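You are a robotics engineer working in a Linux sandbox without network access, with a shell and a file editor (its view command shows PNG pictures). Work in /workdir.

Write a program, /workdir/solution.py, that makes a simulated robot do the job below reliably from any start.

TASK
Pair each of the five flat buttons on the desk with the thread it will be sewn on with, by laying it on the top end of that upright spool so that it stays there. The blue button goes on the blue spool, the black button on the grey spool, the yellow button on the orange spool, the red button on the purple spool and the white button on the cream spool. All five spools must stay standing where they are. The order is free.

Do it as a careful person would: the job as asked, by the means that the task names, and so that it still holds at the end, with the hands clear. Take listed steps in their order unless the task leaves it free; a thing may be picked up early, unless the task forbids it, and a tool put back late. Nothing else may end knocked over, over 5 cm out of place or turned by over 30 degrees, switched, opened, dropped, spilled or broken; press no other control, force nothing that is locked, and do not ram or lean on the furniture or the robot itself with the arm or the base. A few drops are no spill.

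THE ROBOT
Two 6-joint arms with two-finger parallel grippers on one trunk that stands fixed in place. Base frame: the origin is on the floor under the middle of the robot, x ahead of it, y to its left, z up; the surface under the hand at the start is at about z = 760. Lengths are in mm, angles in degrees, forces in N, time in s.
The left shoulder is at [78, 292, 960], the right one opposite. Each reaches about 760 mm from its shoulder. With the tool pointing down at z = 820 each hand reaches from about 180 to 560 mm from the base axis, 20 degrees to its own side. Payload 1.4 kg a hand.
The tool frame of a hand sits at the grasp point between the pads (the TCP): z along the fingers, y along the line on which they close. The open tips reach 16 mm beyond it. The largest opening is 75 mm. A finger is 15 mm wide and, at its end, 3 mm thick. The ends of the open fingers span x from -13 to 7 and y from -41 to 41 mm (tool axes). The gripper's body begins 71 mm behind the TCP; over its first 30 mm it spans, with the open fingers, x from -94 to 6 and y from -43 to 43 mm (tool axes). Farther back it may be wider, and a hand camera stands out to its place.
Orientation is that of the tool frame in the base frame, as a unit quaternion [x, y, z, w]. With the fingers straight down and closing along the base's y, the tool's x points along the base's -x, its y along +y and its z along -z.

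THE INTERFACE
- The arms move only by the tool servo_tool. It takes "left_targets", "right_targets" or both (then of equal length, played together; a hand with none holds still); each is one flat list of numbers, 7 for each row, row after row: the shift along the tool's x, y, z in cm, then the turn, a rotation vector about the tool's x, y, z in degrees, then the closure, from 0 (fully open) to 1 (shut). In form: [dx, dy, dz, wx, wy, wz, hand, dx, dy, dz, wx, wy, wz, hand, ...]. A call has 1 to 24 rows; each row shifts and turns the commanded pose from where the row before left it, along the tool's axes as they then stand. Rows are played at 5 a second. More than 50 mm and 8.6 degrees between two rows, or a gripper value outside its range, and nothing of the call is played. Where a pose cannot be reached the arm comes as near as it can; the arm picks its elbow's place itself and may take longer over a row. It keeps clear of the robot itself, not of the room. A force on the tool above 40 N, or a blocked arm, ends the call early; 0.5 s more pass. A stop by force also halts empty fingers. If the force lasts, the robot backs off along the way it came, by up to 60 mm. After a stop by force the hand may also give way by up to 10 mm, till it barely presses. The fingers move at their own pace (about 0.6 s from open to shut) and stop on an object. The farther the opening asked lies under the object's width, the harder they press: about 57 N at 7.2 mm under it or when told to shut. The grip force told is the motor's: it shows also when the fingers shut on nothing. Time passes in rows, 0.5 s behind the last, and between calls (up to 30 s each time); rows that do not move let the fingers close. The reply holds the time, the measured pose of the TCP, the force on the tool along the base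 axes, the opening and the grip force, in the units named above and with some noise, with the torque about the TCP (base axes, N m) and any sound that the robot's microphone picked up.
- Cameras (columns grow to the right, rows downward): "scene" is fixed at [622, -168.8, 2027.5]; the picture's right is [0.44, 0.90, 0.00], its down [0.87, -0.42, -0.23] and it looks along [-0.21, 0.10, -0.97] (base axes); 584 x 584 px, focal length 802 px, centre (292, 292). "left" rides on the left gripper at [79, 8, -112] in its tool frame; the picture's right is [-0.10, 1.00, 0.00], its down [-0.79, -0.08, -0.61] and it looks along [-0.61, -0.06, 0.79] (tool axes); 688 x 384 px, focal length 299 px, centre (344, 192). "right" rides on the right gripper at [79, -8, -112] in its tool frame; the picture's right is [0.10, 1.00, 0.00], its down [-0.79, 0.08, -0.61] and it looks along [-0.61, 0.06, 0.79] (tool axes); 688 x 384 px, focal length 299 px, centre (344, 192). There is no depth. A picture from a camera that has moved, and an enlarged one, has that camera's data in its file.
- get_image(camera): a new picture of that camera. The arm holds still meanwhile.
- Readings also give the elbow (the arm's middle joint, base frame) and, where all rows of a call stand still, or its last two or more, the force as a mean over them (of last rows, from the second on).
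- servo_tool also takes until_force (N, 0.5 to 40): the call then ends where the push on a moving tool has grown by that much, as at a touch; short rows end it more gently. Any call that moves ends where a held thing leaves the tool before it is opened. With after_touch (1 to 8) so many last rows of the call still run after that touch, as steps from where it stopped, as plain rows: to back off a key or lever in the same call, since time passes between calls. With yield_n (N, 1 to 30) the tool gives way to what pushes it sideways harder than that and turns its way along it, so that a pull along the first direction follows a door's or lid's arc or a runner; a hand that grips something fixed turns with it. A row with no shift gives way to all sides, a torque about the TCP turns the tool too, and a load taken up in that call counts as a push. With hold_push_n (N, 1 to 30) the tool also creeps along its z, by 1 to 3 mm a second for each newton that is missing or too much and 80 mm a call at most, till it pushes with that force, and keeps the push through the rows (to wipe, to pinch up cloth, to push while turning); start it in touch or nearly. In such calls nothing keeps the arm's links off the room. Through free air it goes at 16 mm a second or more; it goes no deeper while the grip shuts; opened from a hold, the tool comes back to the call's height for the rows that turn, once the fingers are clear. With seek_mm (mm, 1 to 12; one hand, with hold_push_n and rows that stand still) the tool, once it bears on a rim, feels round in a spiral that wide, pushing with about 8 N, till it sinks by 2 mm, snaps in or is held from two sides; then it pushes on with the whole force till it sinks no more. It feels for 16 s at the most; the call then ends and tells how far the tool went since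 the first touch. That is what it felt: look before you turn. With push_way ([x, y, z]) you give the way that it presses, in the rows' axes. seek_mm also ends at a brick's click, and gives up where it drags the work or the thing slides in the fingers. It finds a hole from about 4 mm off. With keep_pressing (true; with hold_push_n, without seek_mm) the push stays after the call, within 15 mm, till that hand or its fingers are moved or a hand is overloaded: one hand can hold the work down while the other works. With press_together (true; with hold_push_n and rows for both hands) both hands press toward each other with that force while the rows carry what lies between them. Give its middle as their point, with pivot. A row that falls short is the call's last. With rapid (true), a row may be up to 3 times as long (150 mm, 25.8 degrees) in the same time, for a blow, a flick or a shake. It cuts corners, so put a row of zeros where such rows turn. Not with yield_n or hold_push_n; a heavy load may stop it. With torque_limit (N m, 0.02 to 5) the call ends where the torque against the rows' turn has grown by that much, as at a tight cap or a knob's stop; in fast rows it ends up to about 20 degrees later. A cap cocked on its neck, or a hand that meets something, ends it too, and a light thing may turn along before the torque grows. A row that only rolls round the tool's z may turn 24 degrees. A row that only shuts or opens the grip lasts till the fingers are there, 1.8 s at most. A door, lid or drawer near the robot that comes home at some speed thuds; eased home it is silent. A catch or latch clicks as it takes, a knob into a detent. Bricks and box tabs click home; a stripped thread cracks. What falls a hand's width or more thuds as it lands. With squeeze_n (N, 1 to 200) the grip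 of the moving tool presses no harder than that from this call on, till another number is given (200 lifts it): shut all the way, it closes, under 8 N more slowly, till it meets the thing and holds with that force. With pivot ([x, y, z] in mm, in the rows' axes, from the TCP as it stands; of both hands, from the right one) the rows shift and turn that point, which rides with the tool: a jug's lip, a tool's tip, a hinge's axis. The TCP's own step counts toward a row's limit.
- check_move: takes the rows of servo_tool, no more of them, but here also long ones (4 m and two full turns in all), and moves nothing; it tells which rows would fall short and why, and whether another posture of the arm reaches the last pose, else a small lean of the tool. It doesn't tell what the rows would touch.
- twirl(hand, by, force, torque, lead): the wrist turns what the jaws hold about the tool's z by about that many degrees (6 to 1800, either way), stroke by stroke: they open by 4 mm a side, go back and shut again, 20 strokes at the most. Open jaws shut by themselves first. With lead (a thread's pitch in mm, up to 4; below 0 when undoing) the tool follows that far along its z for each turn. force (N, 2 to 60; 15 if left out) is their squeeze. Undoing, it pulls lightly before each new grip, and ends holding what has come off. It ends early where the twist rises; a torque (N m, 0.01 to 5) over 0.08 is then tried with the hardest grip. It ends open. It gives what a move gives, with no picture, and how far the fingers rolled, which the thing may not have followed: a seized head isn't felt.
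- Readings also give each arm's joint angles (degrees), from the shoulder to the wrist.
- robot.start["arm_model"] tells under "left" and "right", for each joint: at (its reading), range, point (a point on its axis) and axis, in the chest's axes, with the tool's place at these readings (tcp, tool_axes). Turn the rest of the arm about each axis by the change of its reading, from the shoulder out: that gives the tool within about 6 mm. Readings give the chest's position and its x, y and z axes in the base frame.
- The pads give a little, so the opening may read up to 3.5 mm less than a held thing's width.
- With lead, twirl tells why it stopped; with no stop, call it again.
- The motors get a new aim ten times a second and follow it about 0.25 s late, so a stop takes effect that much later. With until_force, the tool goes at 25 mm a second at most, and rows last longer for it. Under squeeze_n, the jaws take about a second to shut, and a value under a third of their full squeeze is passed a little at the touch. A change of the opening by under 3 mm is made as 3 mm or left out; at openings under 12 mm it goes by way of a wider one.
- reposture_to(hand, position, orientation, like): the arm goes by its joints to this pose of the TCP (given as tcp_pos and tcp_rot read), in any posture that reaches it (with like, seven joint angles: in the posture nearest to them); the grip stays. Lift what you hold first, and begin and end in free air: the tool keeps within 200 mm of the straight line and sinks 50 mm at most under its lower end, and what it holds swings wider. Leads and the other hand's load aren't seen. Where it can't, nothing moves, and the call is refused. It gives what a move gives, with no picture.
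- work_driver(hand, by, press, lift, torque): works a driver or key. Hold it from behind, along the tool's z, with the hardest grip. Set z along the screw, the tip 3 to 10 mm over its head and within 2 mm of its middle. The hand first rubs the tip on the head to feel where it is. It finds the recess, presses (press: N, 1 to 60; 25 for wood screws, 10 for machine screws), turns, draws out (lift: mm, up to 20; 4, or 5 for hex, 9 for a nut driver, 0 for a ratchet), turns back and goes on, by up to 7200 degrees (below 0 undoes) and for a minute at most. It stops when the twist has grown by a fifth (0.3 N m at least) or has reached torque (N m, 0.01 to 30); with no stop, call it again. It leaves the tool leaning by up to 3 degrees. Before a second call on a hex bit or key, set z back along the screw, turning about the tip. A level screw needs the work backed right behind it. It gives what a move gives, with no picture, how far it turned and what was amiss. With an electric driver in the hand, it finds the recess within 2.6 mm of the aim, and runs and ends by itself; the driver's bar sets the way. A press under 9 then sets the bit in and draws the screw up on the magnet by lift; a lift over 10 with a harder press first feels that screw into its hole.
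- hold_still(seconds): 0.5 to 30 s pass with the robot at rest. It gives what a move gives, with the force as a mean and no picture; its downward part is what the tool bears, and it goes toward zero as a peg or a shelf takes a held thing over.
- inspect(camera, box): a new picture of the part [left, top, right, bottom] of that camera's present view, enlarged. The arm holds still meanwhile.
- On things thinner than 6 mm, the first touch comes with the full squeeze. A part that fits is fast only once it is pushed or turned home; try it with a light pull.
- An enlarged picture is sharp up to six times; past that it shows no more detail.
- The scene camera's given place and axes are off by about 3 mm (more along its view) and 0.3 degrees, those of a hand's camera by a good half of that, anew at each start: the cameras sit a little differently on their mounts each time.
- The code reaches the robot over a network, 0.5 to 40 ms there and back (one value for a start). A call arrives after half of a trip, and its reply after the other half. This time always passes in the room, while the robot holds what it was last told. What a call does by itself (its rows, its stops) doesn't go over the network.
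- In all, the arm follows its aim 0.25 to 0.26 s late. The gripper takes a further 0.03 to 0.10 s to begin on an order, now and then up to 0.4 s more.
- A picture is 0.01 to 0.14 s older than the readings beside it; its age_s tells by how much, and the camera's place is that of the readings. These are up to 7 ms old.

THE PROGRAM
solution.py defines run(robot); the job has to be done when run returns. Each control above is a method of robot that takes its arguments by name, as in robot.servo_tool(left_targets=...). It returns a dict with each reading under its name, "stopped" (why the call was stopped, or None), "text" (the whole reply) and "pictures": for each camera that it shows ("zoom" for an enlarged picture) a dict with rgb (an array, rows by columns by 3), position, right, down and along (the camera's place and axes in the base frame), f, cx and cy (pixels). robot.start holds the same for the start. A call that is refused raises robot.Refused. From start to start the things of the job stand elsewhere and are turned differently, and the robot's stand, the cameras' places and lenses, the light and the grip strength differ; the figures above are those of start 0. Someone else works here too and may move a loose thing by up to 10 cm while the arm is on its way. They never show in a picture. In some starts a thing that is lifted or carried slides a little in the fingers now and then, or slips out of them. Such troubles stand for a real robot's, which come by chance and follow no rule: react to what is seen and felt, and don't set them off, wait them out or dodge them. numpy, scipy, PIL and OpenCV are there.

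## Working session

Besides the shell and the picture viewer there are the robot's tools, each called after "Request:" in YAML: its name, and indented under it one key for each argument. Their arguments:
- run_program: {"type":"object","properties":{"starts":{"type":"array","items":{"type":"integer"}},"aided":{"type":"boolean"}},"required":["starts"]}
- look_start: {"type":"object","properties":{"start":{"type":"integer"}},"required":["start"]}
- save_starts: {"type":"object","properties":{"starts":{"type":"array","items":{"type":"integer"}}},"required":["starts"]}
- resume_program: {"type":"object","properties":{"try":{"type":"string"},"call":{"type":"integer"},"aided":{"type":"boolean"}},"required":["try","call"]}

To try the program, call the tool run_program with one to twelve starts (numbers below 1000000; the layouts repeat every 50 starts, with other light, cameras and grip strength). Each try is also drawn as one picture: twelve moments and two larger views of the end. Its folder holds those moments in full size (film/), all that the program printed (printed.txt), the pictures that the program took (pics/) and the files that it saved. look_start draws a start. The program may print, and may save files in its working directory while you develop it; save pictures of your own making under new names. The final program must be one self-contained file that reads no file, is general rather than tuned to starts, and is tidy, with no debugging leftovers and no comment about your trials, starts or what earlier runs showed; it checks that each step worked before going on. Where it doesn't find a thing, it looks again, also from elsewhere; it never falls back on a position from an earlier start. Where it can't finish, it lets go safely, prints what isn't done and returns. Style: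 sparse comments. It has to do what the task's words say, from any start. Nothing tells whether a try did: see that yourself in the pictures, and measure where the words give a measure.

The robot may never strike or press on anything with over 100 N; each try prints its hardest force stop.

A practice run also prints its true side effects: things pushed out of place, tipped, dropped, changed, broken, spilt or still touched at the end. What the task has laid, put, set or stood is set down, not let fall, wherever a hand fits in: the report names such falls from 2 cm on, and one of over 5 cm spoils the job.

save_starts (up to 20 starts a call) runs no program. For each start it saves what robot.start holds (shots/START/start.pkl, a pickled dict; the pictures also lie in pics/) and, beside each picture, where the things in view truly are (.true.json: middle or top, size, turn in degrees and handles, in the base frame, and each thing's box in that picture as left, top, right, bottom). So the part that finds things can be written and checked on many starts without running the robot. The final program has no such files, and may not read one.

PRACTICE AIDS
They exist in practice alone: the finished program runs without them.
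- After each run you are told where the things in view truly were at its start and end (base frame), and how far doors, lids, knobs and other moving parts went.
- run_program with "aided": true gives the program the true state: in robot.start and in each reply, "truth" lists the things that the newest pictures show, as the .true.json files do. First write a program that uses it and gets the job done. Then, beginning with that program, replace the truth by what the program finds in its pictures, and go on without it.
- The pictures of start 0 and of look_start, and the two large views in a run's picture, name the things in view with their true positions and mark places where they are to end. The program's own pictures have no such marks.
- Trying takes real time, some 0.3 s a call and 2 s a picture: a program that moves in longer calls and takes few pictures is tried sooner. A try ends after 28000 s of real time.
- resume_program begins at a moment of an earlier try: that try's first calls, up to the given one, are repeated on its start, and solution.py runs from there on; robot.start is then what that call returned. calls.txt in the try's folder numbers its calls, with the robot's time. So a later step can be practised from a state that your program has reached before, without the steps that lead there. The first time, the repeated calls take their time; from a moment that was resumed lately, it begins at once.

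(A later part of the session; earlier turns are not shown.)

View /workdir/runs/022_start47/film.png

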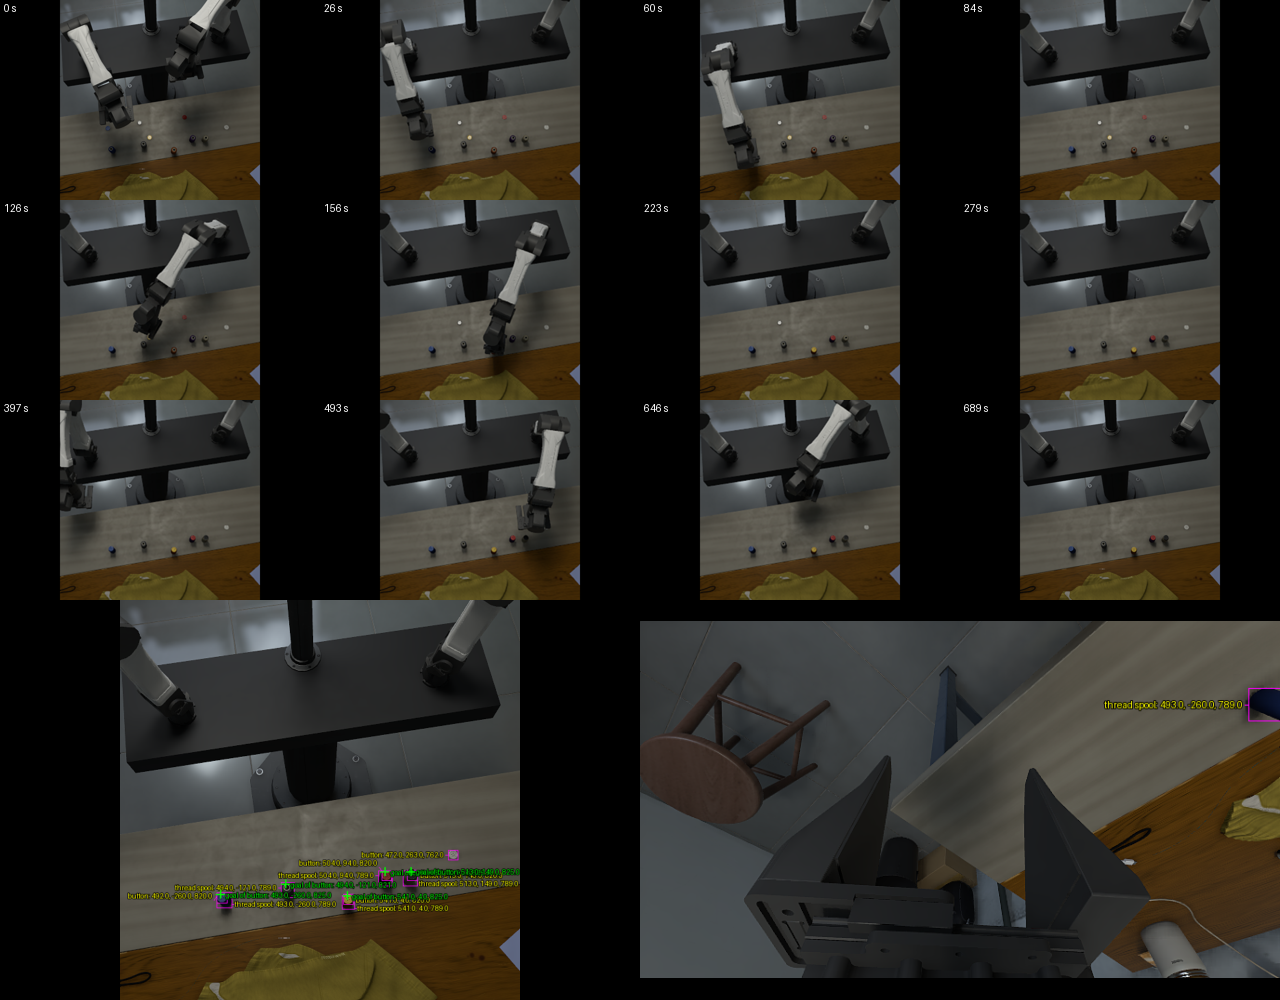

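```bash
cd /workdir && cat src/a_head.py src/c_find.py src/e_map.py
```

```text
"""Lay each button on the top end of its spool.

The scene camera maps the desk. A hand's camera then measures, against that map, where the
hand truly is, and guides the last millimetres. Lengths are in mm, angles in degrees.
"""
from dataclasses import dataclass

import cv2
import numpy as np
from scipy.optimize import linear_sum_assignment
from scipy.spatial.transform import Rotation

PAIRS = {"blue": "blue", "black": "grey", "yellow": "orange", "red": "purple", "white": "cream"}

# Brightness, redness and yellowness against the grey desk, as logarithms.
COLOURS = {
    ("button", "blue"): (0.1, -0.6, -0.65), ("spool", "blue"): (-0.35, -0.3, -0.7),
    ("button", "black"): (-0.6, -0.07, -0.13), ("spool", "grey"): (-0.45, -0.05, -0.1),
    ("button", "yellow"): (0.4, 0.14, 0.9), ("spool", "orange"): (-0.1, 0.55, 0.55),
    ("button", "red"): (0.0, 0.9, -0.04), ("spool", "purple"): (-0.45, 0.3, -0.7),
    ("button", "white"): (0.5, -0.03, -0.06), ("spool", "cream"): (-0.08, 0.01, 0.09),
}

UP = np.array([0.0, 0.0, 1.0])
DESK = 760.0
BUTTON_RADIUS, BUTTON_HALF = 10.7, 1.9
SPOOL_RADIUS, SPOOL_HEIGHT = 12.5, 58.0
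# A button's place is its middle, a spool's the middle of its top end.
LEVEL = {"button": DESK + BUTTON_HALF, "spool": DESK + SPOOL_HEIGHT}
LAID = LEVEL["spool"] + BUTTON_HALF
WORK_AREA = np.array([[190.0, -480.0], [700.0, 480.0]])

# Outlines: circles as (radius, height), +1 / -1 if paler / darker inside, number of edge samples.
RIM = ([(9.4, -1.9), (10.73, -1.0), (10.6, 0.0), (10.14, 1.0), (9.2, 1.9)], 0, 64)
CORE = ([(6.81, 0.0), (6.81, -3.06)], 1, 48)
BORE = ([(5.46, 0.0)], -1, 24)
SHOULDER = ([(11.25, -3.48)], 0, 32)
THREAD = ([(11.25, -3.48), (12.47, -6.1), (12.47, -52.2), (11.07, -54.9)], 0, 96)
SHAPE = {"button": [RIM], "spool": [CORE, BORE, THREAD, SHOULDER]}

# Corners in the tool frame; a finger's y counts outward from its pad. TIP lies between the lowest two.
TIP = np.array([6.0, 0.0, 16.2])
FINGER_OUTLINE = np.array([[6, 7.43, -10], [6, 2.86, 15.58], [6, 1.98, 16.36], [5.29, 0, 16.15],
                           [-4.35, 0, 16.14], [-5.96, 0, 15.21], [-18.4, 0, 1.35]])
FINGER_END = np.array([[6, 0, 16], [6, 3, 16], [-4, 3, 16], [-4, 0, 16],
                       [6, 0, -10], [6, 7, -10], [-31, 7, -10], [-31, 0, -10]], float)
FINGER_ROOT = np.vstack([FINGER_END[4:], [[6, 0, -60], [6, 25, -60], [-83, 25, -60], [-83, 0, -60]]])
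PALM = np.array([[x, y, z] for z in (-62, -100) for x in (-94, 6) for y in (-55, 55)], float)
CAMERA = np.array([[x, y, z] for x, z in ((6, -95), (100, -92), (118, -118)) for y in (-32, 32)], float)
FULL_OPENING, PICK_GAP, RELEASE_GAP = 75.0, 34.0, 40.0
GRIP_HEIGHT = 1.1  # of a button's middle over fingertips that rest on the desk
TRAVEL_HEIGHT = LAID + 42
SQUEEZE = 25
TRIES = 5


class Setback(Exception):
    """A step did not work out; the job goes on from a new look at the desk."""


def unit(v):
    return v / np.linalg.norm(v, axis=-1, keepdims=True)


def turn(vector):
    return Rotation.from_rotvec(vector, degrees=True).as_matrix()


def turn_of(matrix):
    return Rotation.from_matrix(matrix).as_rotvec(degrees=True)


def turn_between(a, b):
    axis = np.cross(a, b)
    sine = np.linalg.norm(axis)
    return axis / max(sine, 1e-9) * np.degrees(np.arctan2(sine, a @ b))


def lean(axis):
    return np.linalg.norm(turn_between(axis, UP))


def across(axis):
    a = unit(np.cross([0, 1, 0] if abs(axis[1]) < 0.8 else [1, 0, 0], axis))
    return a, np.cross(axis, a)


def apart(a, b):
    return np.linalg.norm((np.asarray(a)[..., :2] - np.asarray(b)[..., :2]), axis=-1)


def at_height(place, z):
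    return np.r_[place[:2], z]


def square(place, half):
    return np.array([place[:2] - half, place[:2] + half])


def turned_points(circles, place, axis):
    a, b = across(axis)
    angle = np.linspace(0, 2 * np.pi, 72, endpoint=False)[:, None]
    ring = np.cos(angle) * a + np.sin(angle) * b
    return np.concatenate([place + r * ring + h * axis for r, h in circles])


def colours_at(view, sighting, circles):
    pixels = view.project(turned_points(circles, sighting.place, sighting.axis))
    return view.sample(pixels[None])[0][view.shows(pixels)] + 4


def colour_of(view, sighting):
    """Brightness, redness and yellowness of a thing against the grey desk around it, or None if it is hidden."""
    def middling(colours, key, low, high):
        order = np.argsort(key)
        return colours[order[int(low * len(order)):int(high * len(order)) + 1]].mean(axis=0)

    if sighting.kind == "button":
        own = colours_at(view, sighting, [(r, 1.3) for r in (6, 7, 8, 8.7, 9.4)])
        around = colours_at(view, sighting, [(r, -BUTTON_HALF) for r in (17, 22, 28)])
        share = (0.1, 0.45)  # glare only ever makes a button paler
    else:
        own = colours_at(view, sighting, [(r, -3.1) for r in (8.5, 9.3, 10)])
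        around = colours_at(view, sighting, [(r, -SPOOL_HEIGHT) for r in (22, 30, 40)])
        share = (0.15, 0.55)
    if min(len(own), len(around)) < 20:
        return None
    grey = around[np.ptp(np.log(around), axis=1) < 0.4]
    grey = middling(grey, grey.sum(axis=1), 0.4, 0.8) if len(grey) > 30 else np.median(around.max(axis=1))
    r, g, b = np.log(middling(own, own.min(axis=1), *share) / grey)
    return np.array([max(r, g, b), r - g, g - b])


def colour_cost(colour, key):
    usual = np.array(COLOURS[key])
    return np.sum(((colour - usual) / np.r_[0.3, 0.07 + 0.33 * np.abs(usual[1:])]) ** 2)


def has_colour(sighting, key):
    least = min(colour_cost(sighting.colour, other) for other in COLOURS if other[0] == key[0])
    return colour_cost(sighting.colour, key) < min(least + 3, 18)


def is_bare(view, spool):
    """A bare top shows the core as a white ring, paler than the thread round it and the bore in it."""
    ring, thread, bore = (colours_at(view, spool, c) for c in ([(6.1, 0)], [(9.3, -3.2)], [(2, 0), (3.5, 0)]))
    if min(len(ring), len(thread), len(bore)) < 10:
        return False
    pale = np.median(ring.min(axis=1))
    return (pale > 1.4 * np.percentile(thread.min(axis=1), 40) and pale > 1.28 * np.percentile(bore.min(axis=1), 30)
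            and np.ptp(np.log(np.median(ring, axis=0))) < 0.35)


def stands_on_spool(view, button):
    before = view.hidden.copy()
    view.hide(turned_points(RIM[0], button.place, button.axis), 0.8)
    spool = measure(view, "spool", button.place - BUTTON_HALF * UP, reach=5, depth=0.04)
    view.hidden = before
    return spool.sound


def sightings(view, area, raised):
    """Bare spools, buttons on spools (if raised) and buttons on the desk; a spool masks what lies behind it."""
    found = []
    for kind, z in [("spool", LEVEL["spool"])] + raised * [("button", LAID)] + [("button", LEVEL["button"])]:
        for guess in candidates(view, kind, z, area, 8):
            s = measure(view, kind, guess, depth=0.1)
            if not s.sound or s.visible[0] < 0.5 or s.scale < 0.75:
                continue
            if kind == "spool" and not (s.merit > 0.35 * s.visible.mean() and is_bare(view, s)):
                continue
            if raised and (abs(s.place[2] - z) > 25 or z == LAID and not stands_on_spool(view, s)):
                continue
            s.colour, s.level = colour_of(view, s), z
            if s.colour is not None:
                found.append(s)
                if z > LEVEL["button"]:
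                    view.hide(turned_points(THREAD[0] + RIM[0] * (z == LAID), s.place, s.axis), 0.5)
    return found


class Desk:
    """The map: where each button and spool was last seen, under its kind and colour."""

    def __init__(self, robot):
        self.robot = robot
        self.places = {}
        self.lost = set(COLOURS)

    def paired(self, name):
        button, spool = self.places.get(("button", name)), self.places.get(("spool", PAIRS[name]))
        return button is not None and spool is not None and button[2] == LAID and apart(button, spool) < 10

    def scene_views(self):
        """Enlarged, overlapping pictures of the work area."""
        whole = View(self.robot.start["pictures"]["scene"])
        x, y = (np.arange(WORK_AREA[0, i], WORK_AREA[1, i], 20) for i in (0, 1))
        grid = np.array([[a, b, DESK + 30] for a in x for b in y])
        pixels = whole.project(grid)
        pixels = pixels[whole.shows(pixels)]
        half, margin = whole.size[0] / 4.8, 45 * whole.scale(grid.mean(axis=0))
        low = np.maximum(pixels.min(axis=0) - margin, 0) + half
        high = np.minimum(pixels.max(axis=0) + margin, whole.size) - half
        count = np.ceil(np.maximum(high - low, 0) / (2 * half - 2 * margin)).astype(int) + 1
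        for u in np.linspace(low[0], high[0], count[0]):
            for v in np.linspace(low[1], high[1], count[1]):
                if (np.abs(pixels - [u, v]).max(axis=1) < half - margin).any():
                    box = [float(value) for value in (u - half, v - half, u + half, v + half)]
                    yield View(self.robot.inspect(camera="scene", box=box)["pictures"]["zoom"])

    def identify(self, seen, doubt):
        """Names sightings by their colour and by where things were last seen."""
        keys = list(COLOURS)
        cost = np.full((len(seen), len(keys) + len(seen)), 1e3)
        for row, s in zip(cost, seen):
            row[len(keys):] = 16 + 20 * s.merit
            for column, key in enumerate(keys):
                if key[0] == s.kind:
                    distance = apart(s.place, self.places[key]) if key in self.places else np.inf
                    row[column] = colour_cost(s.colour, key) + min((distance / doubt) ** 2, 10)
        return {keys[column]: seen[row] for row, column in zip(*linear_sum_assignment(cost)) if column < len(keys)}

    def survey(self):
        """Maps the desk anew with the scene camera."""
        seen = []
        for view in self.scene_views():
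            for s in sightings(view, WORK_AREA, raised=False):
                top = view.on_level(s.place, LAID)
                if s.kind == "button" and any(self.paired(name) and apart(top, self.places["button", name]) < 9
                                              for name in PAIRS):
                    s.level = LAID
                s.place = np.r_[view.on_level(s.place, s.level)[:2], s.level]
                seen.append(s)
        seen.sort(key=lambda s: (s.kind == "button", -s.merit))
        seen = [s for i, s in enumerate(seen) if all(apart(s.place, other.place) > 15 for other in seen[:i])]
        named, self.lost = self.identify(seen, 6), set(COLOURS)
        for name, thread in PAIRS.items():
            button, spool = ("button", name), ("spool", thread)
            still_laid = self.paired(name) and button in named and named[button].level == LAID
            if spool in named and not (still_laid and apart(named[spool].place, self.places[spool]) > 15):
                self.note(spool, named[spool].place)
            if button in named and self.paired(name) == (named[button].level == LAID):
                self.note(button, named[button].place)

    def note(self, key, place):
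        """Enters a place. A bare spool bears no button; a raised button has its spool under it."""
        name = next(name for name in PAIRS if key in (("button", name), ("spool", PAIRS[name])))
        button, spool = ("button", name), ("spool", PAIRS[name])
        if key == spool and self.paired(name):
            self.places[button] = np.r_[self.places[button][:2], LEVEL["button"]]
            self.lost.add(button)
        self.places[key] = place
        self.lost.discard(key)
        if place[2] == LAID and spool in self.lost:
            self.lost.discard(spool)
            if not self.paired(name):
                self.places[spool] = np.r_[place[:2], LEVEL["spool"]]

    def register(self, arm, seen, sure):
        """Corrects the hand's pose and the map from named sightings, and returns those that fit.

        Only a sure sighting may put a thing in a new place or at a new height.
        """
        anywhere = 300.0
        slack = {key: 1.0 if key in self.places else anywhere for key, s in seen.items()
                 if sure or key in self.places and self.places[key][2] == s.level}
        while slack:
            terms = {}
            for key in slack:
                s = seen[key]
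                slope = np.eye(5, 6)
                slope[:3, 3:] = np.cross(np.eye(3), np.radians(s.place - arm.to_map(np.zeros(3)))).T
                mapped = np.r_[self.places.get(key, s.place)[:2], s.level]
                miss = np.r_[mapped - s.place, turn_between(s.axis, UP)[:2]]
                tilt = 0.2 if s.kind == "spool" else 0.8
                noise = 6 * s.spread + np.diag([slack[key], slack[key], 0.3, tilt, tilt]) ** 2
                terms[key] = slope, miss, noise, mapped
            doubt = np.linalg.inv(np.linalg.inv(arm.doubt)
                                  + sum(h.T @ np.linalg.solve(n, h) for h, _, n, _ in terms.values()))
            error = doubt @ sum(h.T @ np.linalg.solve(n, m) for h, m, n, _ in terms.values())
            surprise = {key: (m - h @ error) @ np.linalg.solve(n - h @ doubt @ h.T, m - h @ error)
                        for key, (h, m, n, _) in terms.items()}
            worst = max(surprise, key=surprise.get)
            if surprise[worst] < 25:
                arm.correct(error, doubt)
                for key, (h, m, n, mapped) in terms.items():
                    self.note(key, mapped - np.r_[slack[key] ** 2 * np.linalg.solve(n, m - h @ error)[:2], 0])
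                break
            if sure and slack[worst] < anywhere:
                slack[worst] = anywhere
            else:
                del slack[worst]
        return set(slack)

    def clearance(self, points, but):
        """The least distance from points to the things on the desk."""
        least = np.inf
        for key, place in self.places.items():
            if key != but:
                radius = SPOOL_RADIUS if key[0] == "spool" else BUTTON_RADIUS
                top = place[2] + (BUTTON_HALF if key[0] == "button" else 0)
                aside, above = apart(points, place) - radius, points[:, 2] - top
                gaps = np.where(above > 0, np.hypot(np.maximum(aside, 0), above), np.maximum(aside, above))
                # To brush a button on the desk does no harm; to brush a spool topples it.
                least = min(least, gaps.min() + (8 if place[2] == LEVEL["button"] else 0))
        return least
```

```bash
cd /workdir && cat src/f_job.py
```

```text
def hand_points(opening):
    """Points all over the underside of the fingers, the palm and the camera, from between the tips."""
    def fill(corners):
        a, b = (corners[i] for i in np.triu_indices(len(corners), 1))
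        return np.vstack([a + share * (b - a) for share in np.linspace(0, 1, 9)])

    parts = [finger(corners, side, opening) for corners in (FINGER_END, FINGER_ROOT) for side in (-1, 1)]
    return np.unique(np.vstack([fill(part) for part in parts + [PALM[:4], CAMERA]]), axis=0) - TIP


class Job:
    def __init__(self, robot):
        self.arms = [Arm(robot, side) for side in ("left", "right")]
        self.desk = Desk(robot)
        self.body = np.vstack([hand_points(gap) for gap in (2 * BUTTON_RADIUS, RELEASE_GAP)])
        self.confirmed = set()  # laid buttons that a hand has seen since anything was last handled
        self.setbacks = Setback, robot.Refused

    # Looking

    def look_at(self, arm, key, place, level):
        """A close look at one thing; tells whether it is there."""
        reach = min(6 + 2 * np.sqrt(np.diag(arm.doubt)[:3].max()), 22)
        middle, span = (place, 34 + 2 * reach) if key[0] == "button" else (place - 22 * UP, 70 + 2 * reach)
        view = arm.look(middle, span)
        fits = [measure(view, key[0], place, reach=r, depth=r / 200) for r in (2.5, reach)]
        s = max(fits, key=lambda s: s.sound + s.merit - 0.004 * np.linalg.norm(s.place - place))
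        s.colour, s.level = colour_of(view, s), level
        if not s.sound:
            return False
        if key not in self.desk.places or np.linalg.norm(s.place - self.desk.places[key]) > 12:
            if s.support[0] < 0.75 or s.colour is None or not has_colour(s, key):
                return False
        return key in self.desk.register(arm, {key: s}, sure=True)

    def look_around(self, arm, place, wanted=None):
        """A wide look from the hand, and a close one at what matters and seems out of place; returns what was found."""
        seen = self.desk.identify(sightings(arm.look(), square(place, 200), raised=True), 20)
        for name in filter(self.desk.paired, PAIRS):
            seen.pop(("spool", PAIRS[name]), None)
        from_hand = {key: arm.to_tool(s.place) for key, s in seen.items()}
        found = self.desk.register(arm, seen, sure=False)
        for key, s in seen.items():
            if key not in found and (key == wanted or key in self.desk.lost or s.level > LEVEL["button"]):
                if self.look_at(arm, key, arm.to_map(from_hand[key]), s.level):
                    found.add(key)
        return found

    def fix_on(self, arm, key):
        """Measures the hand against a thing that should be where the map has it."""
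        place = self.desk.places[key]
        if not (self.look_at(arm, key, place, place[2]) or key in self.look_around(arm, place, key)):
            self.desk.lost.add(key)
            raise Setback(f"the {key[1]} {key[0]} is not where it was")
        self.expect(key, place)

    def expect(self, key, place):
        if np.linalg.norm(self.desk.places[key] - place) > 10:
            raise Setback(f"the {key[1]} {key[0]} has moved")

    def view_from(self, arm, place, wanted=None):
        """Looks at a place from a little short of it, high above the spools."""
        heading = 0.6 * arm.bearing(place)
        for tilt, back in [(5, 90), (5, 50), (5, 10), (20, 90), (35, 110), (45, 180)]:
            rotation = attitude(heading, tilt)
            spot = at_height(place - back * turn([0, 0, heading])[:, 0], TRAVEL_HEIGHT + 8)
            if (spot[0] > 250 or back == 10) and arm.posture(TIP, spot, rotation) is not None:
                for other in self.arms:
                    if other is not arm:
                        other.park()
                arm.rise()
                arm.travel(TIP, spot, rotation)
                if not arm.calibrated and arm.gap == FULL_OPENING:
                    arm.calibrate()
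                return self.look_around(arm, place, wanted)
        return set()

    def search(self, key, arm=None, most=16):
        """Looks for a lost thing with the hands' cameras, first near where it was."""
        spots = [np.array([x, y, DESK]) for x in (340, 470, 600) for y in range(-360, 361, 180)]
        if key in self.desk.places:
            last = self.desk.places[key]
            spots = [last] + sorted(spots, key=lambda spot: apart(spot, last))
        for spot in spots[:most]:
            if key in self.desk.lost:
                self.view_from(arm or self.arms[int(spot[1] < 0)], spot)
        if key in self.desk.lost:
            raise Setback(f"the {key[1]} {key[0]} cannot be found")

    # Planning

    def best_heading(self, arm, key, place, tilt):
        """Cost and heading of the roomiest way to bring the fingertips to a place at a thing."""
        usual, options = 0.6 * arm.bearing(place), []
        line_of_sight = np.linspace(0, 1, 20)[:, None] * (arm.camera_place - TIP)
        for heading in usual + np.arange(-80, 81, 8):
            room, sight = (self.desk.clearance(place + points @ attitude(heading, tilt).T, key)
                           for points in (self.body, line_of_sight))
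            if room > 1:
                cost = max(15 - room, 0) ** 2 + 5 * max(11 - sight, 0) + ((heading - usual) / 12) ** 2
                options.append((cost, heading))
        least, best = np.inf, None
        for cost, heading in sorted(options):
            if cost < least:
                cost += arm.strain(place, attitude(heading, tilt))
            if cost < least and arm.clears_trunk(place, attitude(heading, tilt)):
                least, best = cost, heading
        return least, best

    def plan(self, name, arms):
        """Arm, tilt and heading to pick a button; the tilt stays, so it must reach the spool too."""
        button, spool = ("button", name), ("spool", PAIRS[name])
        top, spot = self.desk.places[spool], at_height(self.desk.places[button], DESK)
        least, best = np.inf, None
        for arm in sorted(arms, key=lambda arm: apart(top, arm.joint_points[0])):
            for tilt in (12, 18, 6, 24, 0, 30, 36, 42):
                cost = ((tilt - 12) / 5) ** 2 + apart(top, arm.joint_points[0]) / 10
                if cost < least:
                    cost += self.best_heading(arm, spool, top, tilt)[0]
                if cost < least:
                    more, heading = self.best_heading(arm, button, spot, tilt)
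                    if cost + more < least:
                        least, best = cost + more, (arm, tilt, heading)
        if best is None:
            raise Setback(f"no hand can get at the {name} button and reach its spool")
        return best

    # Handling

    def offset(self, arm, key, point):
        return arm.to_map(point) - self.desk.places[key]

    def home_in(self, arm, key, point, rotation, height, within):
        """Brings a point of the tool to a height over a thing, by sight."""
        for attempt in range(8):
            arm.step(point, self.desk.places[key] + height * UP, rotation)
            self.fix_on(arm, key)
            miss = self.offset(arm, key, point) - height * UP
            if max(np.linalg.norm(miss[:2]) / within, abs(miss[2]) / (2 + 0.1 * height)) < 1 + 0.15 * attempt:
                return
        raise Setback(f"the {arm.side} hand does not settle over the {key[1]} {key[0]}")

    def check_hold(self, arm, lifted=True):
        """Measures where the button sits between the fingers."""
        if not 18 < arm.opening < 23:
            raise Setback("the fingers do not hold the button by its rim")
        view = arm.look(arm.to_map(arm.held[0]), 48, masked=False)
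        place, axis = arm.to_map(arm.held[0]), arm.rotation @ arm.held[1]
        fits = [measure(view, "button", place, turn(angle * arm.rotation[:, 1]) @ axis, 9, 0.05, 8)
                for angle in (0, -5, 5, -12, 12, -22, 22)]
        s = max(fits, key=lambda s: s.merit - 0.01 * np.linalg.norm(s.place - place))
        if s.sound:
            # The picture tells the direction well and the range poorly: keep the height unless the button has slid.
            ray = unit(s.place - view.eye)
            slid = lifted * 1.5 * max(np.linalg.norm(np.cross(ray, s.place - place)) - 0.8, 0)
            back = (ray * [1, 1, 5]) @ (place - s.place) / ((ray * [1, 1, 5]) @ ray)
            place = s.place + ray * (back - np.clip(back, -slid, slid))
            axis = s.axis if np.linalg.norm(turn_between(axis, s.axis)) > 8 else unit(2 * axis + s.axis)
            arm.held = arm.to_tool(place), arm.rotation.T @ axis

    def pick(self, name):
        key = ("button", name)
        arm = self.plan(name, self.arms)[0]
        if key not in self.view_from(arm, self.desk.places[key], key):
            self.fix_on(arm, key)
        _, tilt, heading = self.plan(name, [arm])
        rotation = attitude(heading, tilt)
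        # The middle of the strip of the leaning pads that is level with the button's rim.
        grip = TIP + attitude(0, tilt).T @ [0.5 + 1.4 / max(np.tan(np.radians(2 * tilt)), 0.35), 0, GRIP_HEIGHT]
        place = at_height(self.desk.places[key], LEVEL["button"])
        self.expect(key, place)
        arm.gap = PICK_GAP
        arm.travel(grip, at_height(place, TRAVEL_HEIGHT), rotation)
        arm.step(grip, at_height(place, LAID + 22), rotation)
        self.look_around(arm, place, key)
        self.expect(key, place)
        if self.desk.clearance(at_height(place, DESK) + self.body @ rotation.T, key) < -1:
            raise Setback(f"there is no room at the {name} button")
        self.home_in(arm, key, grip, rotation, 68, 3)
        self.home_in(arm, key, grip, rotation, 35, 2.5)
        for attempt in range(4):
            self.home_in(arm, key, grip, rotation, 10, 1.5)
            arm.touch_down(grip, self.desk.places[key], rotation)
            self.fix_on(arm, key)
            miss = turn([0, 0, heading]).T @ self.offset(arm, key, grip)
            if np.all(np.abs(miss) < np.array([1.8, 2.5, 2.5]) * (1 + 0.2 * attempt)):
                break
            arm.step(grip, arm.to_map(grip) + 10 * UP, rotation, learn=0)
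        else:
            raise Setback(f"the fingers do not come down round the {name} button")
        arm.set_gap(0, squeeze_n=SQUEEZE)
        if not 19.5 < arm.opening < 22.5:
            raise Setback(f"the fingers have not shut on the {name} button")
        place = self.desk.places.pop(key)
        arm.held = arm.to_tool(at_height(place, arm.to_map(grip)[2])) * [1, 0, 1], arm.rotation.T @ UP
        arm.grip = key, place, tilt
        self.check_hold(arm, lifted=False)
        arm.rise()
        self.check_hold(arm)
        return arm

    def level_attitude(self, arm, key):
        """An attitude in which the held button lies about level over a spool, and the fingertips clear the thread."""
        (place, axis), tilt = arm.held, arm.grip[2]
        pitch = np.degrees(np.arctan2(-axis[0], -axis[2]))
        level = pitch if abs(pitch - tilt) > 6 else tilt
        for tilt in np.clip(level + np.array([0, 5, -5, 10, -10]), -5, 45):
            heading = self.best_heading(arm, key, self.desk.places[key], tilt)[1]
            if heading is not None:
                rotation = attitude(heading, tilt)
                if lean(rotation @ axis) < 12 and (rotation @ (place - TIP))[2] < BUTTON_HALF + 3:
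                    return rotation
        raise Setback(f"the {arm.side} hand cannot bring the button level over the {key[1]} spool")

    def lower_onto(self, arm, key):
        """Brings the held button to just above a spool's top."""
        def underside():
            return arm.held[0] - BUTTON_HALF * arm.held[1]

        def check_level():
            self.check_hold(arm)
            if lean(rotation @ arm.held[1]) > 15:
                raise Setback("the button has turned in the fingers")

        self.search(key, arm, most=5)
        rotation = self.level_attitude(arm, key)
        arm.rise()
        place = self.desk.places[key]
        arm.travel(arm.held[0], at_height(place, TRAVEL_HEIGHT), rotation)
        self.look_around(arm, place, key)
        self.expect(key, place)
        check_level()
        self.home_in(arm, key, underside(), rotation, 24, 2)
        for _ in range(4):
            check_level()
            self.home_in(arm, key, underside(), rotation, 9, 1.3)
            for _ in range(6):
                gap = self.offset(arm, key, underside())[2]
                if gap < 2:
                    break
                arm.step(underside(), self.desk.places[key] + max(gap - 3.5, 1) * UP, rotation)
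            check_level()
            self.fix_on(arm, key)
            miss = self.offset(arm, key, underside())
            if np.linalg.norm(miss[:2]) < 2 and miss[2] < 3.2:
                return
            arm.step(TIP, arm.to_map(TIP) + 12 * UP, rotation, learn=0)
        raise Setback(f"the button does not come to rest over the {key[1]} spool")

    def let_go(self, arm, gap, place):
        """Opens the fingers, and enters where the button that they had is to be expected."""
        if arm.held:
            self.desk.places[arm.grip[0]], arm.held = place, None
        arm.set_gap(gap)

    def lay(self, arm, name):
        button, spool = ("button", name), ("spool", PAIRS[name])
        for attempts_left in range(4, -1, -1):
            try:
                self.lower_onto(arm, spool)
                break
            except Setback as setback:
                if not attempts_left or not arm.holding:
                    raise
                print(f"{setback}; coming in again")
                arm.rise()
        self.let_go(arm, RELEASE_GAP, at_height(self.desk.places[spool], LAID))
        arm.rise()
        self.fix_on(arm, button)

    def put_back(self, arm):
        """Sets the held button down on the desk, where it came from or on a free spot near by."""
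        key, origin, tilt = arm.grip
        self.view_from(arm, origin)
        for shift in [(0, 0), *((x, y) for y in (0, 40, -40, 80, -80) for x in (20, -20, 50))]:
            spot = np.r_[origin[:2] + shift, DESK]
            heading = self.best_heading(arm, key, spot, tilt)[1]
            if heading is not None and self.desk.clearance(spot[None], key) > 15:
                break
        else:
            raise Setback("there is no free spot for the button")
        rotation, spot = attitude(heading, tilt), at_height(spot, LEVEL["button"])
        arm.rise()
        arm.travel(arm.held[0], at_height(spot, TRAVEL_HEIGHT), rotation)
        for height in (80, 60, 30, 12):
            arm.step(arm.held[0], spot + height * UP, rotation)
            if height >= 60:
                self.look_around(arm, spot)
        arm.touch_down(arm.held[0], spot, rotation)
        self.let_go(arm, PICK_GAP, spot)

    def pair(self, name, again):
        button, spool = ("button", name), ("spool", PAIRS[name])
        if again:
            self.desk.lost.add(button)
        self.search(button)
        self.search(spool)
        if self.desk.paired(name):
            self.confirmed.add(name)
        else:
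            self.confirmed.clear()
            self.lay(self.pick(name), name)

    def clear_hands(self):
        """Puts down what is held and parks the arms; tells whether the hands are empty."""
        for arm in self.arms:
            for _ in range(3):
                try:
                    if arm.holding:
                        self.put_back(arm)
                    elif arm.gap < PICK_GAP:
                        self.let_go(arm, PICK_GAP, arm.held and arm.grip[1])
                    arm.park()
                    break
                except self.setbacks as setback:
                    print(setback)
        return not any(arm.holding for arm in self.arms)

    def done(self, name):
        return self.desk.paired(name) and (name in self.confirmed or ("button", name) not in self.desk.lost)


def run(robot):
    job = Job(robot)
    tries = dict.fromkeys(PAIRS, 0)
    while job.clear_hands():
        job.desk.survey()
        waiting = [name for name in PAIRS if not job.done(name) and tries[name] < TRIES]
        if not waiting:
            break
        name = min(waiting, key=lambda name: (job.desk.paired(name), tries[name]))
        tries[name] += 1
        try:
            job.pair(name, again=tries[name] > 1)
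        except job.setbacks as setback:
            print(f"{name} button: {setback}")
    for name, spool in PAIRS.items():
        print(f"the {name} button {'lies' if job.done(name) else 'is NOT'} on the {spool} spool")
```

```bash
cd /workdir && cat src/b_vision.py
```

```text
class View:
    """A picture, its camera's pose, and a mask of what stands in front of the desk's things."""

    def __init__(self, picture):
        self.rgb = np.asarray(picture["rgb"], np.float32)
        self.eye = np.array(picture["position"], float)
        u, _, vt = np.linalg.svd(np.array([picture[k] for k in ("right", "down", "along")], float))
        self.axes = u @ vt
        self.f = picture["f"]
        self.centre = np.array([picture["cx"], picture["cy"]]) - 0.5
        self.size = np.array(self.rgb.shape[1::-1])
        self.hidden = np.zeros(self.rgb.shape[:2], np.uint8)
        self.blurred = {0: self.rgb}

    def displace(self, rotation, about, shift):
        self.eye = about + rotation @ (self.eye - about) + shift
        self.axes = self.axes @ rotation.T

    def project(self, points):
        d = (points - self.eye) @ self.axes.T
        return self.centre + self.f * d[..., :2] / np.maximum(d[..., 2:], 1.0)

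    def scale(self, point):
        return self.f / max((point - self.eye) @ self.axes[2], 1.0)

    def on_level(self, point, z):
        return self.eye + (point - self.eye) * (z - self.eye[2]) / (point[2] - self.eye[2])

    def footprint(self, z, area):
        """The part of an area at height z that the picture shows, or None."""
        x, y = (np.arange(area[0][i], area[1][i] + 8, 8) for i in (0, 1))
        grid = np.stack(np.broadcast_arrays(x[None, :], y[:, None], z), axis=-1)
        shown = grid[self.shows(self.project(grid))][:, :2]
        return np.array([shown.min(axis=0) - 8, shown.max(axis=0) + 8]) if len(shown) else None

    def sample(self, pixels, blur=0):
        if blur not in self.blurred:
            self.blurred[blur] = cv2.GaussianBlur(self.rgb, (0, 0), blur)
        pixels = pixels.astype(np.float32)
        return cv2.remap(self.blurred[blur], pixels[..., 0], pixels[..., 1], cv2.INTER_LINEAR,
                         borderMode=cv2.BORDER_REPLICATE)

    def hide(self, points, margin):
        hull = cv2.convexHull(np.int32(np.clip(self.project(points), -2e4, 2e4)))
        cv2.fillConvexPoly(self.hidden, hull, 1)
        width = 2 * margin * self.scale(points[0])
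        cv2.polylines(self.hidden, [hull], True, 1, int(np.clip(width, 1, 100)))

    def shows(self, pixels, border=3):
        inside = np.all((pixels > border) & (pixels < self.size - 1 - border), axis=-1)
        at = np.clip(pixels, 0, self.size - 1).round().astype(int)
        return inside & (self.hidden[at[..., 1], at[..., 0]] == 0)


@dataclass
class Sighting:
    kind: str
    place: np.ndarray
    axis: np.ndarray
    spread: np.ndarray  # covariance of the place and of the axis' two tilts
    support: np.ndarray  # for each outline, the share of its visible part that lies on an edge
    visible: np.ndarray
    merit: float
    scale: float
    colour: np.ndarray = None
    level: float = None  # the height at which it must be

    @property
    def sound(self):
        if self.kind == "button":
            return self.visible[0] > 0.5 and self.support[0] > 0.65 and self.merit > 0.33 * self.visible[0]
        return self.visible[2] > 0.3 and self.support[2] > 0.55 and (self.support[0] > 0.5 or self.visible[0] < 0.5)


def along_path(view, corners, count, closed=True):
    """Points spread evenly over a path in the picture, and the path's normals there."""
    if closed:
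        corners = np.vstack([corners, corners[:1]])
    pixels = view.project(corners)
    steps = np.diff(pixels, axis=0)
    length = np.r_[0, np.cumsum(np.linalg.norm(steps, axis=1))]
    at = (np.arange(count) + 0.5) * length[-1] / count
    points = np.stack([np.interp(at, length, corners[:, i]) for i in range(3)], axis=1)
    tangent = unit(steps[np.searchsorted(length, at) - 1])
    return points, tangent[:, ::-1] * [1, -1]


def silhouettes(view, shape, place, axis):
    for circles, sign, count in shape:
        points = turned_points(circles, place, axis)
        pixels = view.project(points)
        hull = cv2.convexHull(np.float32(pixels - pixels.mean(axis=0)), returnPoints=False)[:, 0]
        yield *along_path(view, points[hull], count), sign


def find_edges(view, pixels, normals, reach, sign):
    """Offset and strength of the likeliest edge along each normal."""
    blur = float(np.clip(round(reach / 2) / 2, 0.5, 4))
    offsets = np.linspace(-reach, reach, 33)
    step = offsets[1] - offsets[0]
    half = max(step, 0.6)
    out, side = normals[:, None], normals[:, None, ::-1] * [1, -1]
    line = pixels[:, None] + offsets[:, None] * out
    rise = sum(view.sample(line + s * side - half * out, blur) - view.sample(line + s * side + half * out, blur)
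               for s in (-1.2 * blur, 0, 1.2 * blur))
    rise *= 0.42 * np.hypot(blur, 0.6 * half) / half
    # Shadows change the brightness alone, so a change of hue counts for more.
    strength = np.sqrt(rise.mean(axis=2) ** 2 + 4 * rise.var(axis=2))
    if sign:
        strength *= sign * rise[..., 1:].sum(axis=2) > 0
    mid = strength[:, 1:-1]
    merit = (mid >= strength[:, :-2]) * (mid > strength[:, 2:]) * mid / (mid + 12)
    merit *= np.exp(-2 * (offsets[1:-1] / reach) ** 2)
    rows, best = np.arange(len(pixels)), merit.argmax(axis=1) + 1
    a, b, c = (strength[rows, best + i] for i in (-1, 0, 1))
    fine = np.clip((a - c) / (2 * np.minimum(a - 2 * b + c, -1e-6)), -0.5, 0.5)
    return offsets[best] + step * fine, b * (merit.max(axis=1) > 0)


def fit_outlines(view, kind, outlines, place, axis, tilt_doubt, search):
    """Shifts and tilts a model until its outlines lie on the picture's edges."""
    first_place, first_axis = place, axis
    prior = np.diag([30.0 ** -2] * 3 + [tilt_doubt ** -2] * 2)
    for round_, width in enumerate(np.maximum(search * np.array([1, 1, 0.7, 0.5, 0.3, 0, 0]), 0.7)):
        scale = view.scale(place)
        reach = max(width * scale, 2.0)
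        a, b = across(axis)
        slopes, misses, strengths, seen = [], [], [], []
        for points, normals, sign in outlines(place, axis):
            pixels = view.project(points)
            miss, strength = find_edges(view, pixels, normals, reach, sign)
            motions = [*np.eye(3), *(np.cross(np.radians(w), points - place) for w in (a, b))]
            slopes.append(np.stack([((view.project(points + 0.1 * m) - pixels) * normals).sum(axis=1) * 10
                                    for m in motions], axis=1))
            seen.append(view.shows(pixels))
            misses.append(miss)
            strengths.append(seen[-1] * strength)
        slope, miss, strength = map(np.concatenate, (slopes, misses, strengths))
        weight = strength ** 2 / (strength ** 2 + 36)
        noise = max(reach / 5, 0.4)
        back = turn_between(axis, first_axis)
        pull = prior @ np.r_[first_place - place, back @ a, back @ b]
        step = np.zeros(5)
        for _ in range(5):
            w = weight / (1 + ((miss - slope @ step) / noise) ** 2) ** (1 if round_ < 3 else 2) / (2 * noise) ** 2
            information = slope.T @ (slope * w[:, None]) + prior
            step = np.linalg.solve(information, slope.T @ (w * miss) + pull)
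        place, axis = place + step[:3], turn(step[3] * a + step[4] * b) @ axis
    close = max(0.2 * scale, 0.85)
    support = [np.sum((np.abs(m - s @ step) < close) & (e > 3)) / max(v.sum(), 1)
               for s, m, e, v in zip(slopes, misses, strengths, seen)]
    merit = np.mean(strength / (strength + 15) / (1 + ((miss - slope @ step) / close) ** 2))
    return Sighting(kind, place, axis, np.linalg.inv(information), np.array(support),
                    np.array([v.mean() for v in seen]), merit, scale)


def best_overlay(view, kind, place, axis, reach, depth):
    """Tries the outline at each shift within reach and each range within a share; returns the best place."""
    scale, centre = view.scale(place), view.project(place)
    pitch = max((0.3 if kind == "button" else 0.45) * scale, 0.7)
    samples = [((pixel - centre) / pitch, round(np.arctan2(normal[1], normal[0]) * 12 / np.pi), sign)
               for points, normals, sign in silhouettes(view, SHAPE[kind], place, axis)
               for pixel, normal in zip(view.project(points), normals)]
    offsets = np.array([sample[0] for sample in samples])
    n, extent = int(reach * scale / pitch) + 1, np.abs(offsets).max()
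    border = int(extent * (1 + depth)) + 2
    cells = np.arange(-n - border, n + border + 1) * pitch
    pixels = centre + np.stack(np.meshgrid(cells, cells), axis=-1)
    patch, shown = view.sample(pixels, float(np.clip(round(1.2 * pitch) / 2, 0.5, 4))), view.shows(pixels)
    gx, gy = (cv2.Sobel(patch, -1, *d) / 4 for d in ((1, 0), (0, 1)))
    mix = np.float32(4 / 3 * np.eye(3) - 1 / 3)  # the same weighting of hue as in find_edges
    xx, yy, xy = (((a @ mix) * b).sum(axis=2) for a, b in ((gx, gx), (gy, gy), (gx, gy)))
    edge = np.sqrt(xx + yy)
    edge = edge / (edge + 12) / (xx + yy + 1e-3) ** 2
    responses = {}
    for way, sign in {sample[1:] for sample in samples}:
        c, s = np.float32([np.cos(way * np.pi / 12), np.sin(way * np.pi / 12)])
        response = edge * (c * c * xx + 2 * c * s * xy + s * s * yy) ** 2
        if sign:
            response *= sign * (c * gx[..., 1:] + s * gy[..., 1:]).sum(axis=2) < 0
        responses[way, sign] = np.where(shown, response, 0.15)
    best = -1, place
    for size in np.linspace(1 - depth, 1 + depth, 2 * int(depth * extent / 1.5) + 3):
        corners = np.round(offsets * size).astype(int) + border
        score = sum(responses[sample[1:]][y:y + 2 * n + 1, x:x + 2 * n + 1] for (x, y), sample in zip(corners, samples))
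        if score.max() > best[0]:
            row, column = np.unravel_index(score.argmax(), score.shape)
            moved = place + np.array([column - n, row - n]) @ view.axes[:2] * pitch / scale
            best = score.max(), view.eye + (moved - view.eye) / size
    return best[1]


def measure(view, kind, place, axis=UP, reach=3.0, depth=0.08, tilt_doubt=4.0):
    """The best fit of a button or spool near a given place."""
    def outlines(p, a):
        return silhouettes(view, SHAPE[kind], p, a)

    place = best_overlay(view, kind, place, axis, reach, depth)
    s = fit_outlines(view, kind, outlines, place, axis, tilt_doubt, 1.0 if kind == "button" else 2.0)
    if kind == "spool" and 0.4 < s.support[2] < 0.9:  # the foot may lie farther off than the first pass reached
        s = max(s, fit_outlines(view, kind, outlines, s.place, s.axis, tilt_doubt, 4.0), key=lambda s: s.merit)
    return s


def circle_kernel(radius, pitch, width):
    n = int((radius + 3 * width) / pitch)
    y, x = np.mgrid[-n:n + 1, -n:n + 1].astype(np.float32) * pitch
    kernel = np.exp(-0.5 * ((np.hypot(x, y) - radius) / width) ** 2)
    return kernel / kernel.sum(), np.arctan2(y, x)


def candidates(view, kind, z, area, most):
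    """Places at height z that look round like a button, or like a spool's pale core."""
    def correlate(image, kernel):
        return cv2.filter2D(image, -1, kernel, borderType=cv2.BORDER_CONSTANT)

    area = view.footprint(z, area)
    if area is None:
        return []
    pitch = 0.5 if kind == "spool" else 0.8
    x, y = (np.arange(area[0][i], area[1][i], pitch) for i in (0, 1))
    grid = np.stack(np.broadcast_arrays(x[None, :], y[:, None], z), axis=-1)
    pixels = view.project(grid)
    shown = view.shows(pixels)
    blur = min(round(view.scale(grid.mean(axis=(0, 1))) * pitch) / 2, 3)
    plan = cv2.GaussianBlur(view.sample(pixels, blur), (0, 0), 0.8)
    gx, gy = (cv2.Sobel(plan, -1, *d) * shown[..., None] / (8 * pitch) for d in ((1, 0), (0, 1)))
    sizes, scores = (0.9, 1.0, 1.12), []
    if kind == "spool":
        gx, gy = gx[..., 1:].mean(axis=2), gy[..., 1:].mean(axis=2)
        norm = 2 * (np.hypot(gx, gy) + 2)
        for size in sizes:
            rings = [(sign, *circle_kernel(r * size, pitch, 0.45)) for r, sign in ((5.0, 1), (7.2, -1))]
            scores.append(sum(sign * (correlate(gx / norm, k * np.cos(t)) + correlate(gy / norm, k * np.sin(t)))
                              for sign, k, t in rings))
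    else:
        xx, yy, xy = ((a * b).mean(axis=2) for a, b in ((gx, gx), (gy, gy), (gx, gy)))
        norm = xx + yy + 3
        for size in sizes:
            k, t = circle_kernel(11 * size, pitch, 0.6)
            scores.append(correlate((xx - yy) / norm, k * np.cos(2 * t)) + correlate(2 * xy / norm, k * np.sin(2 * t)))
    score = np.max(scores, axis=0)
    found = []
    while len(found) < most and score.max() > (0.27 if kind == "spool" else 0.4):
        row, column = np.unravel_index(score.argmax(), score.shape)
        found.append(grid[row, column])
        cv2.circle(score, (int(column), int(row)), int(10 / pitch), 0, -1)
    return found
```

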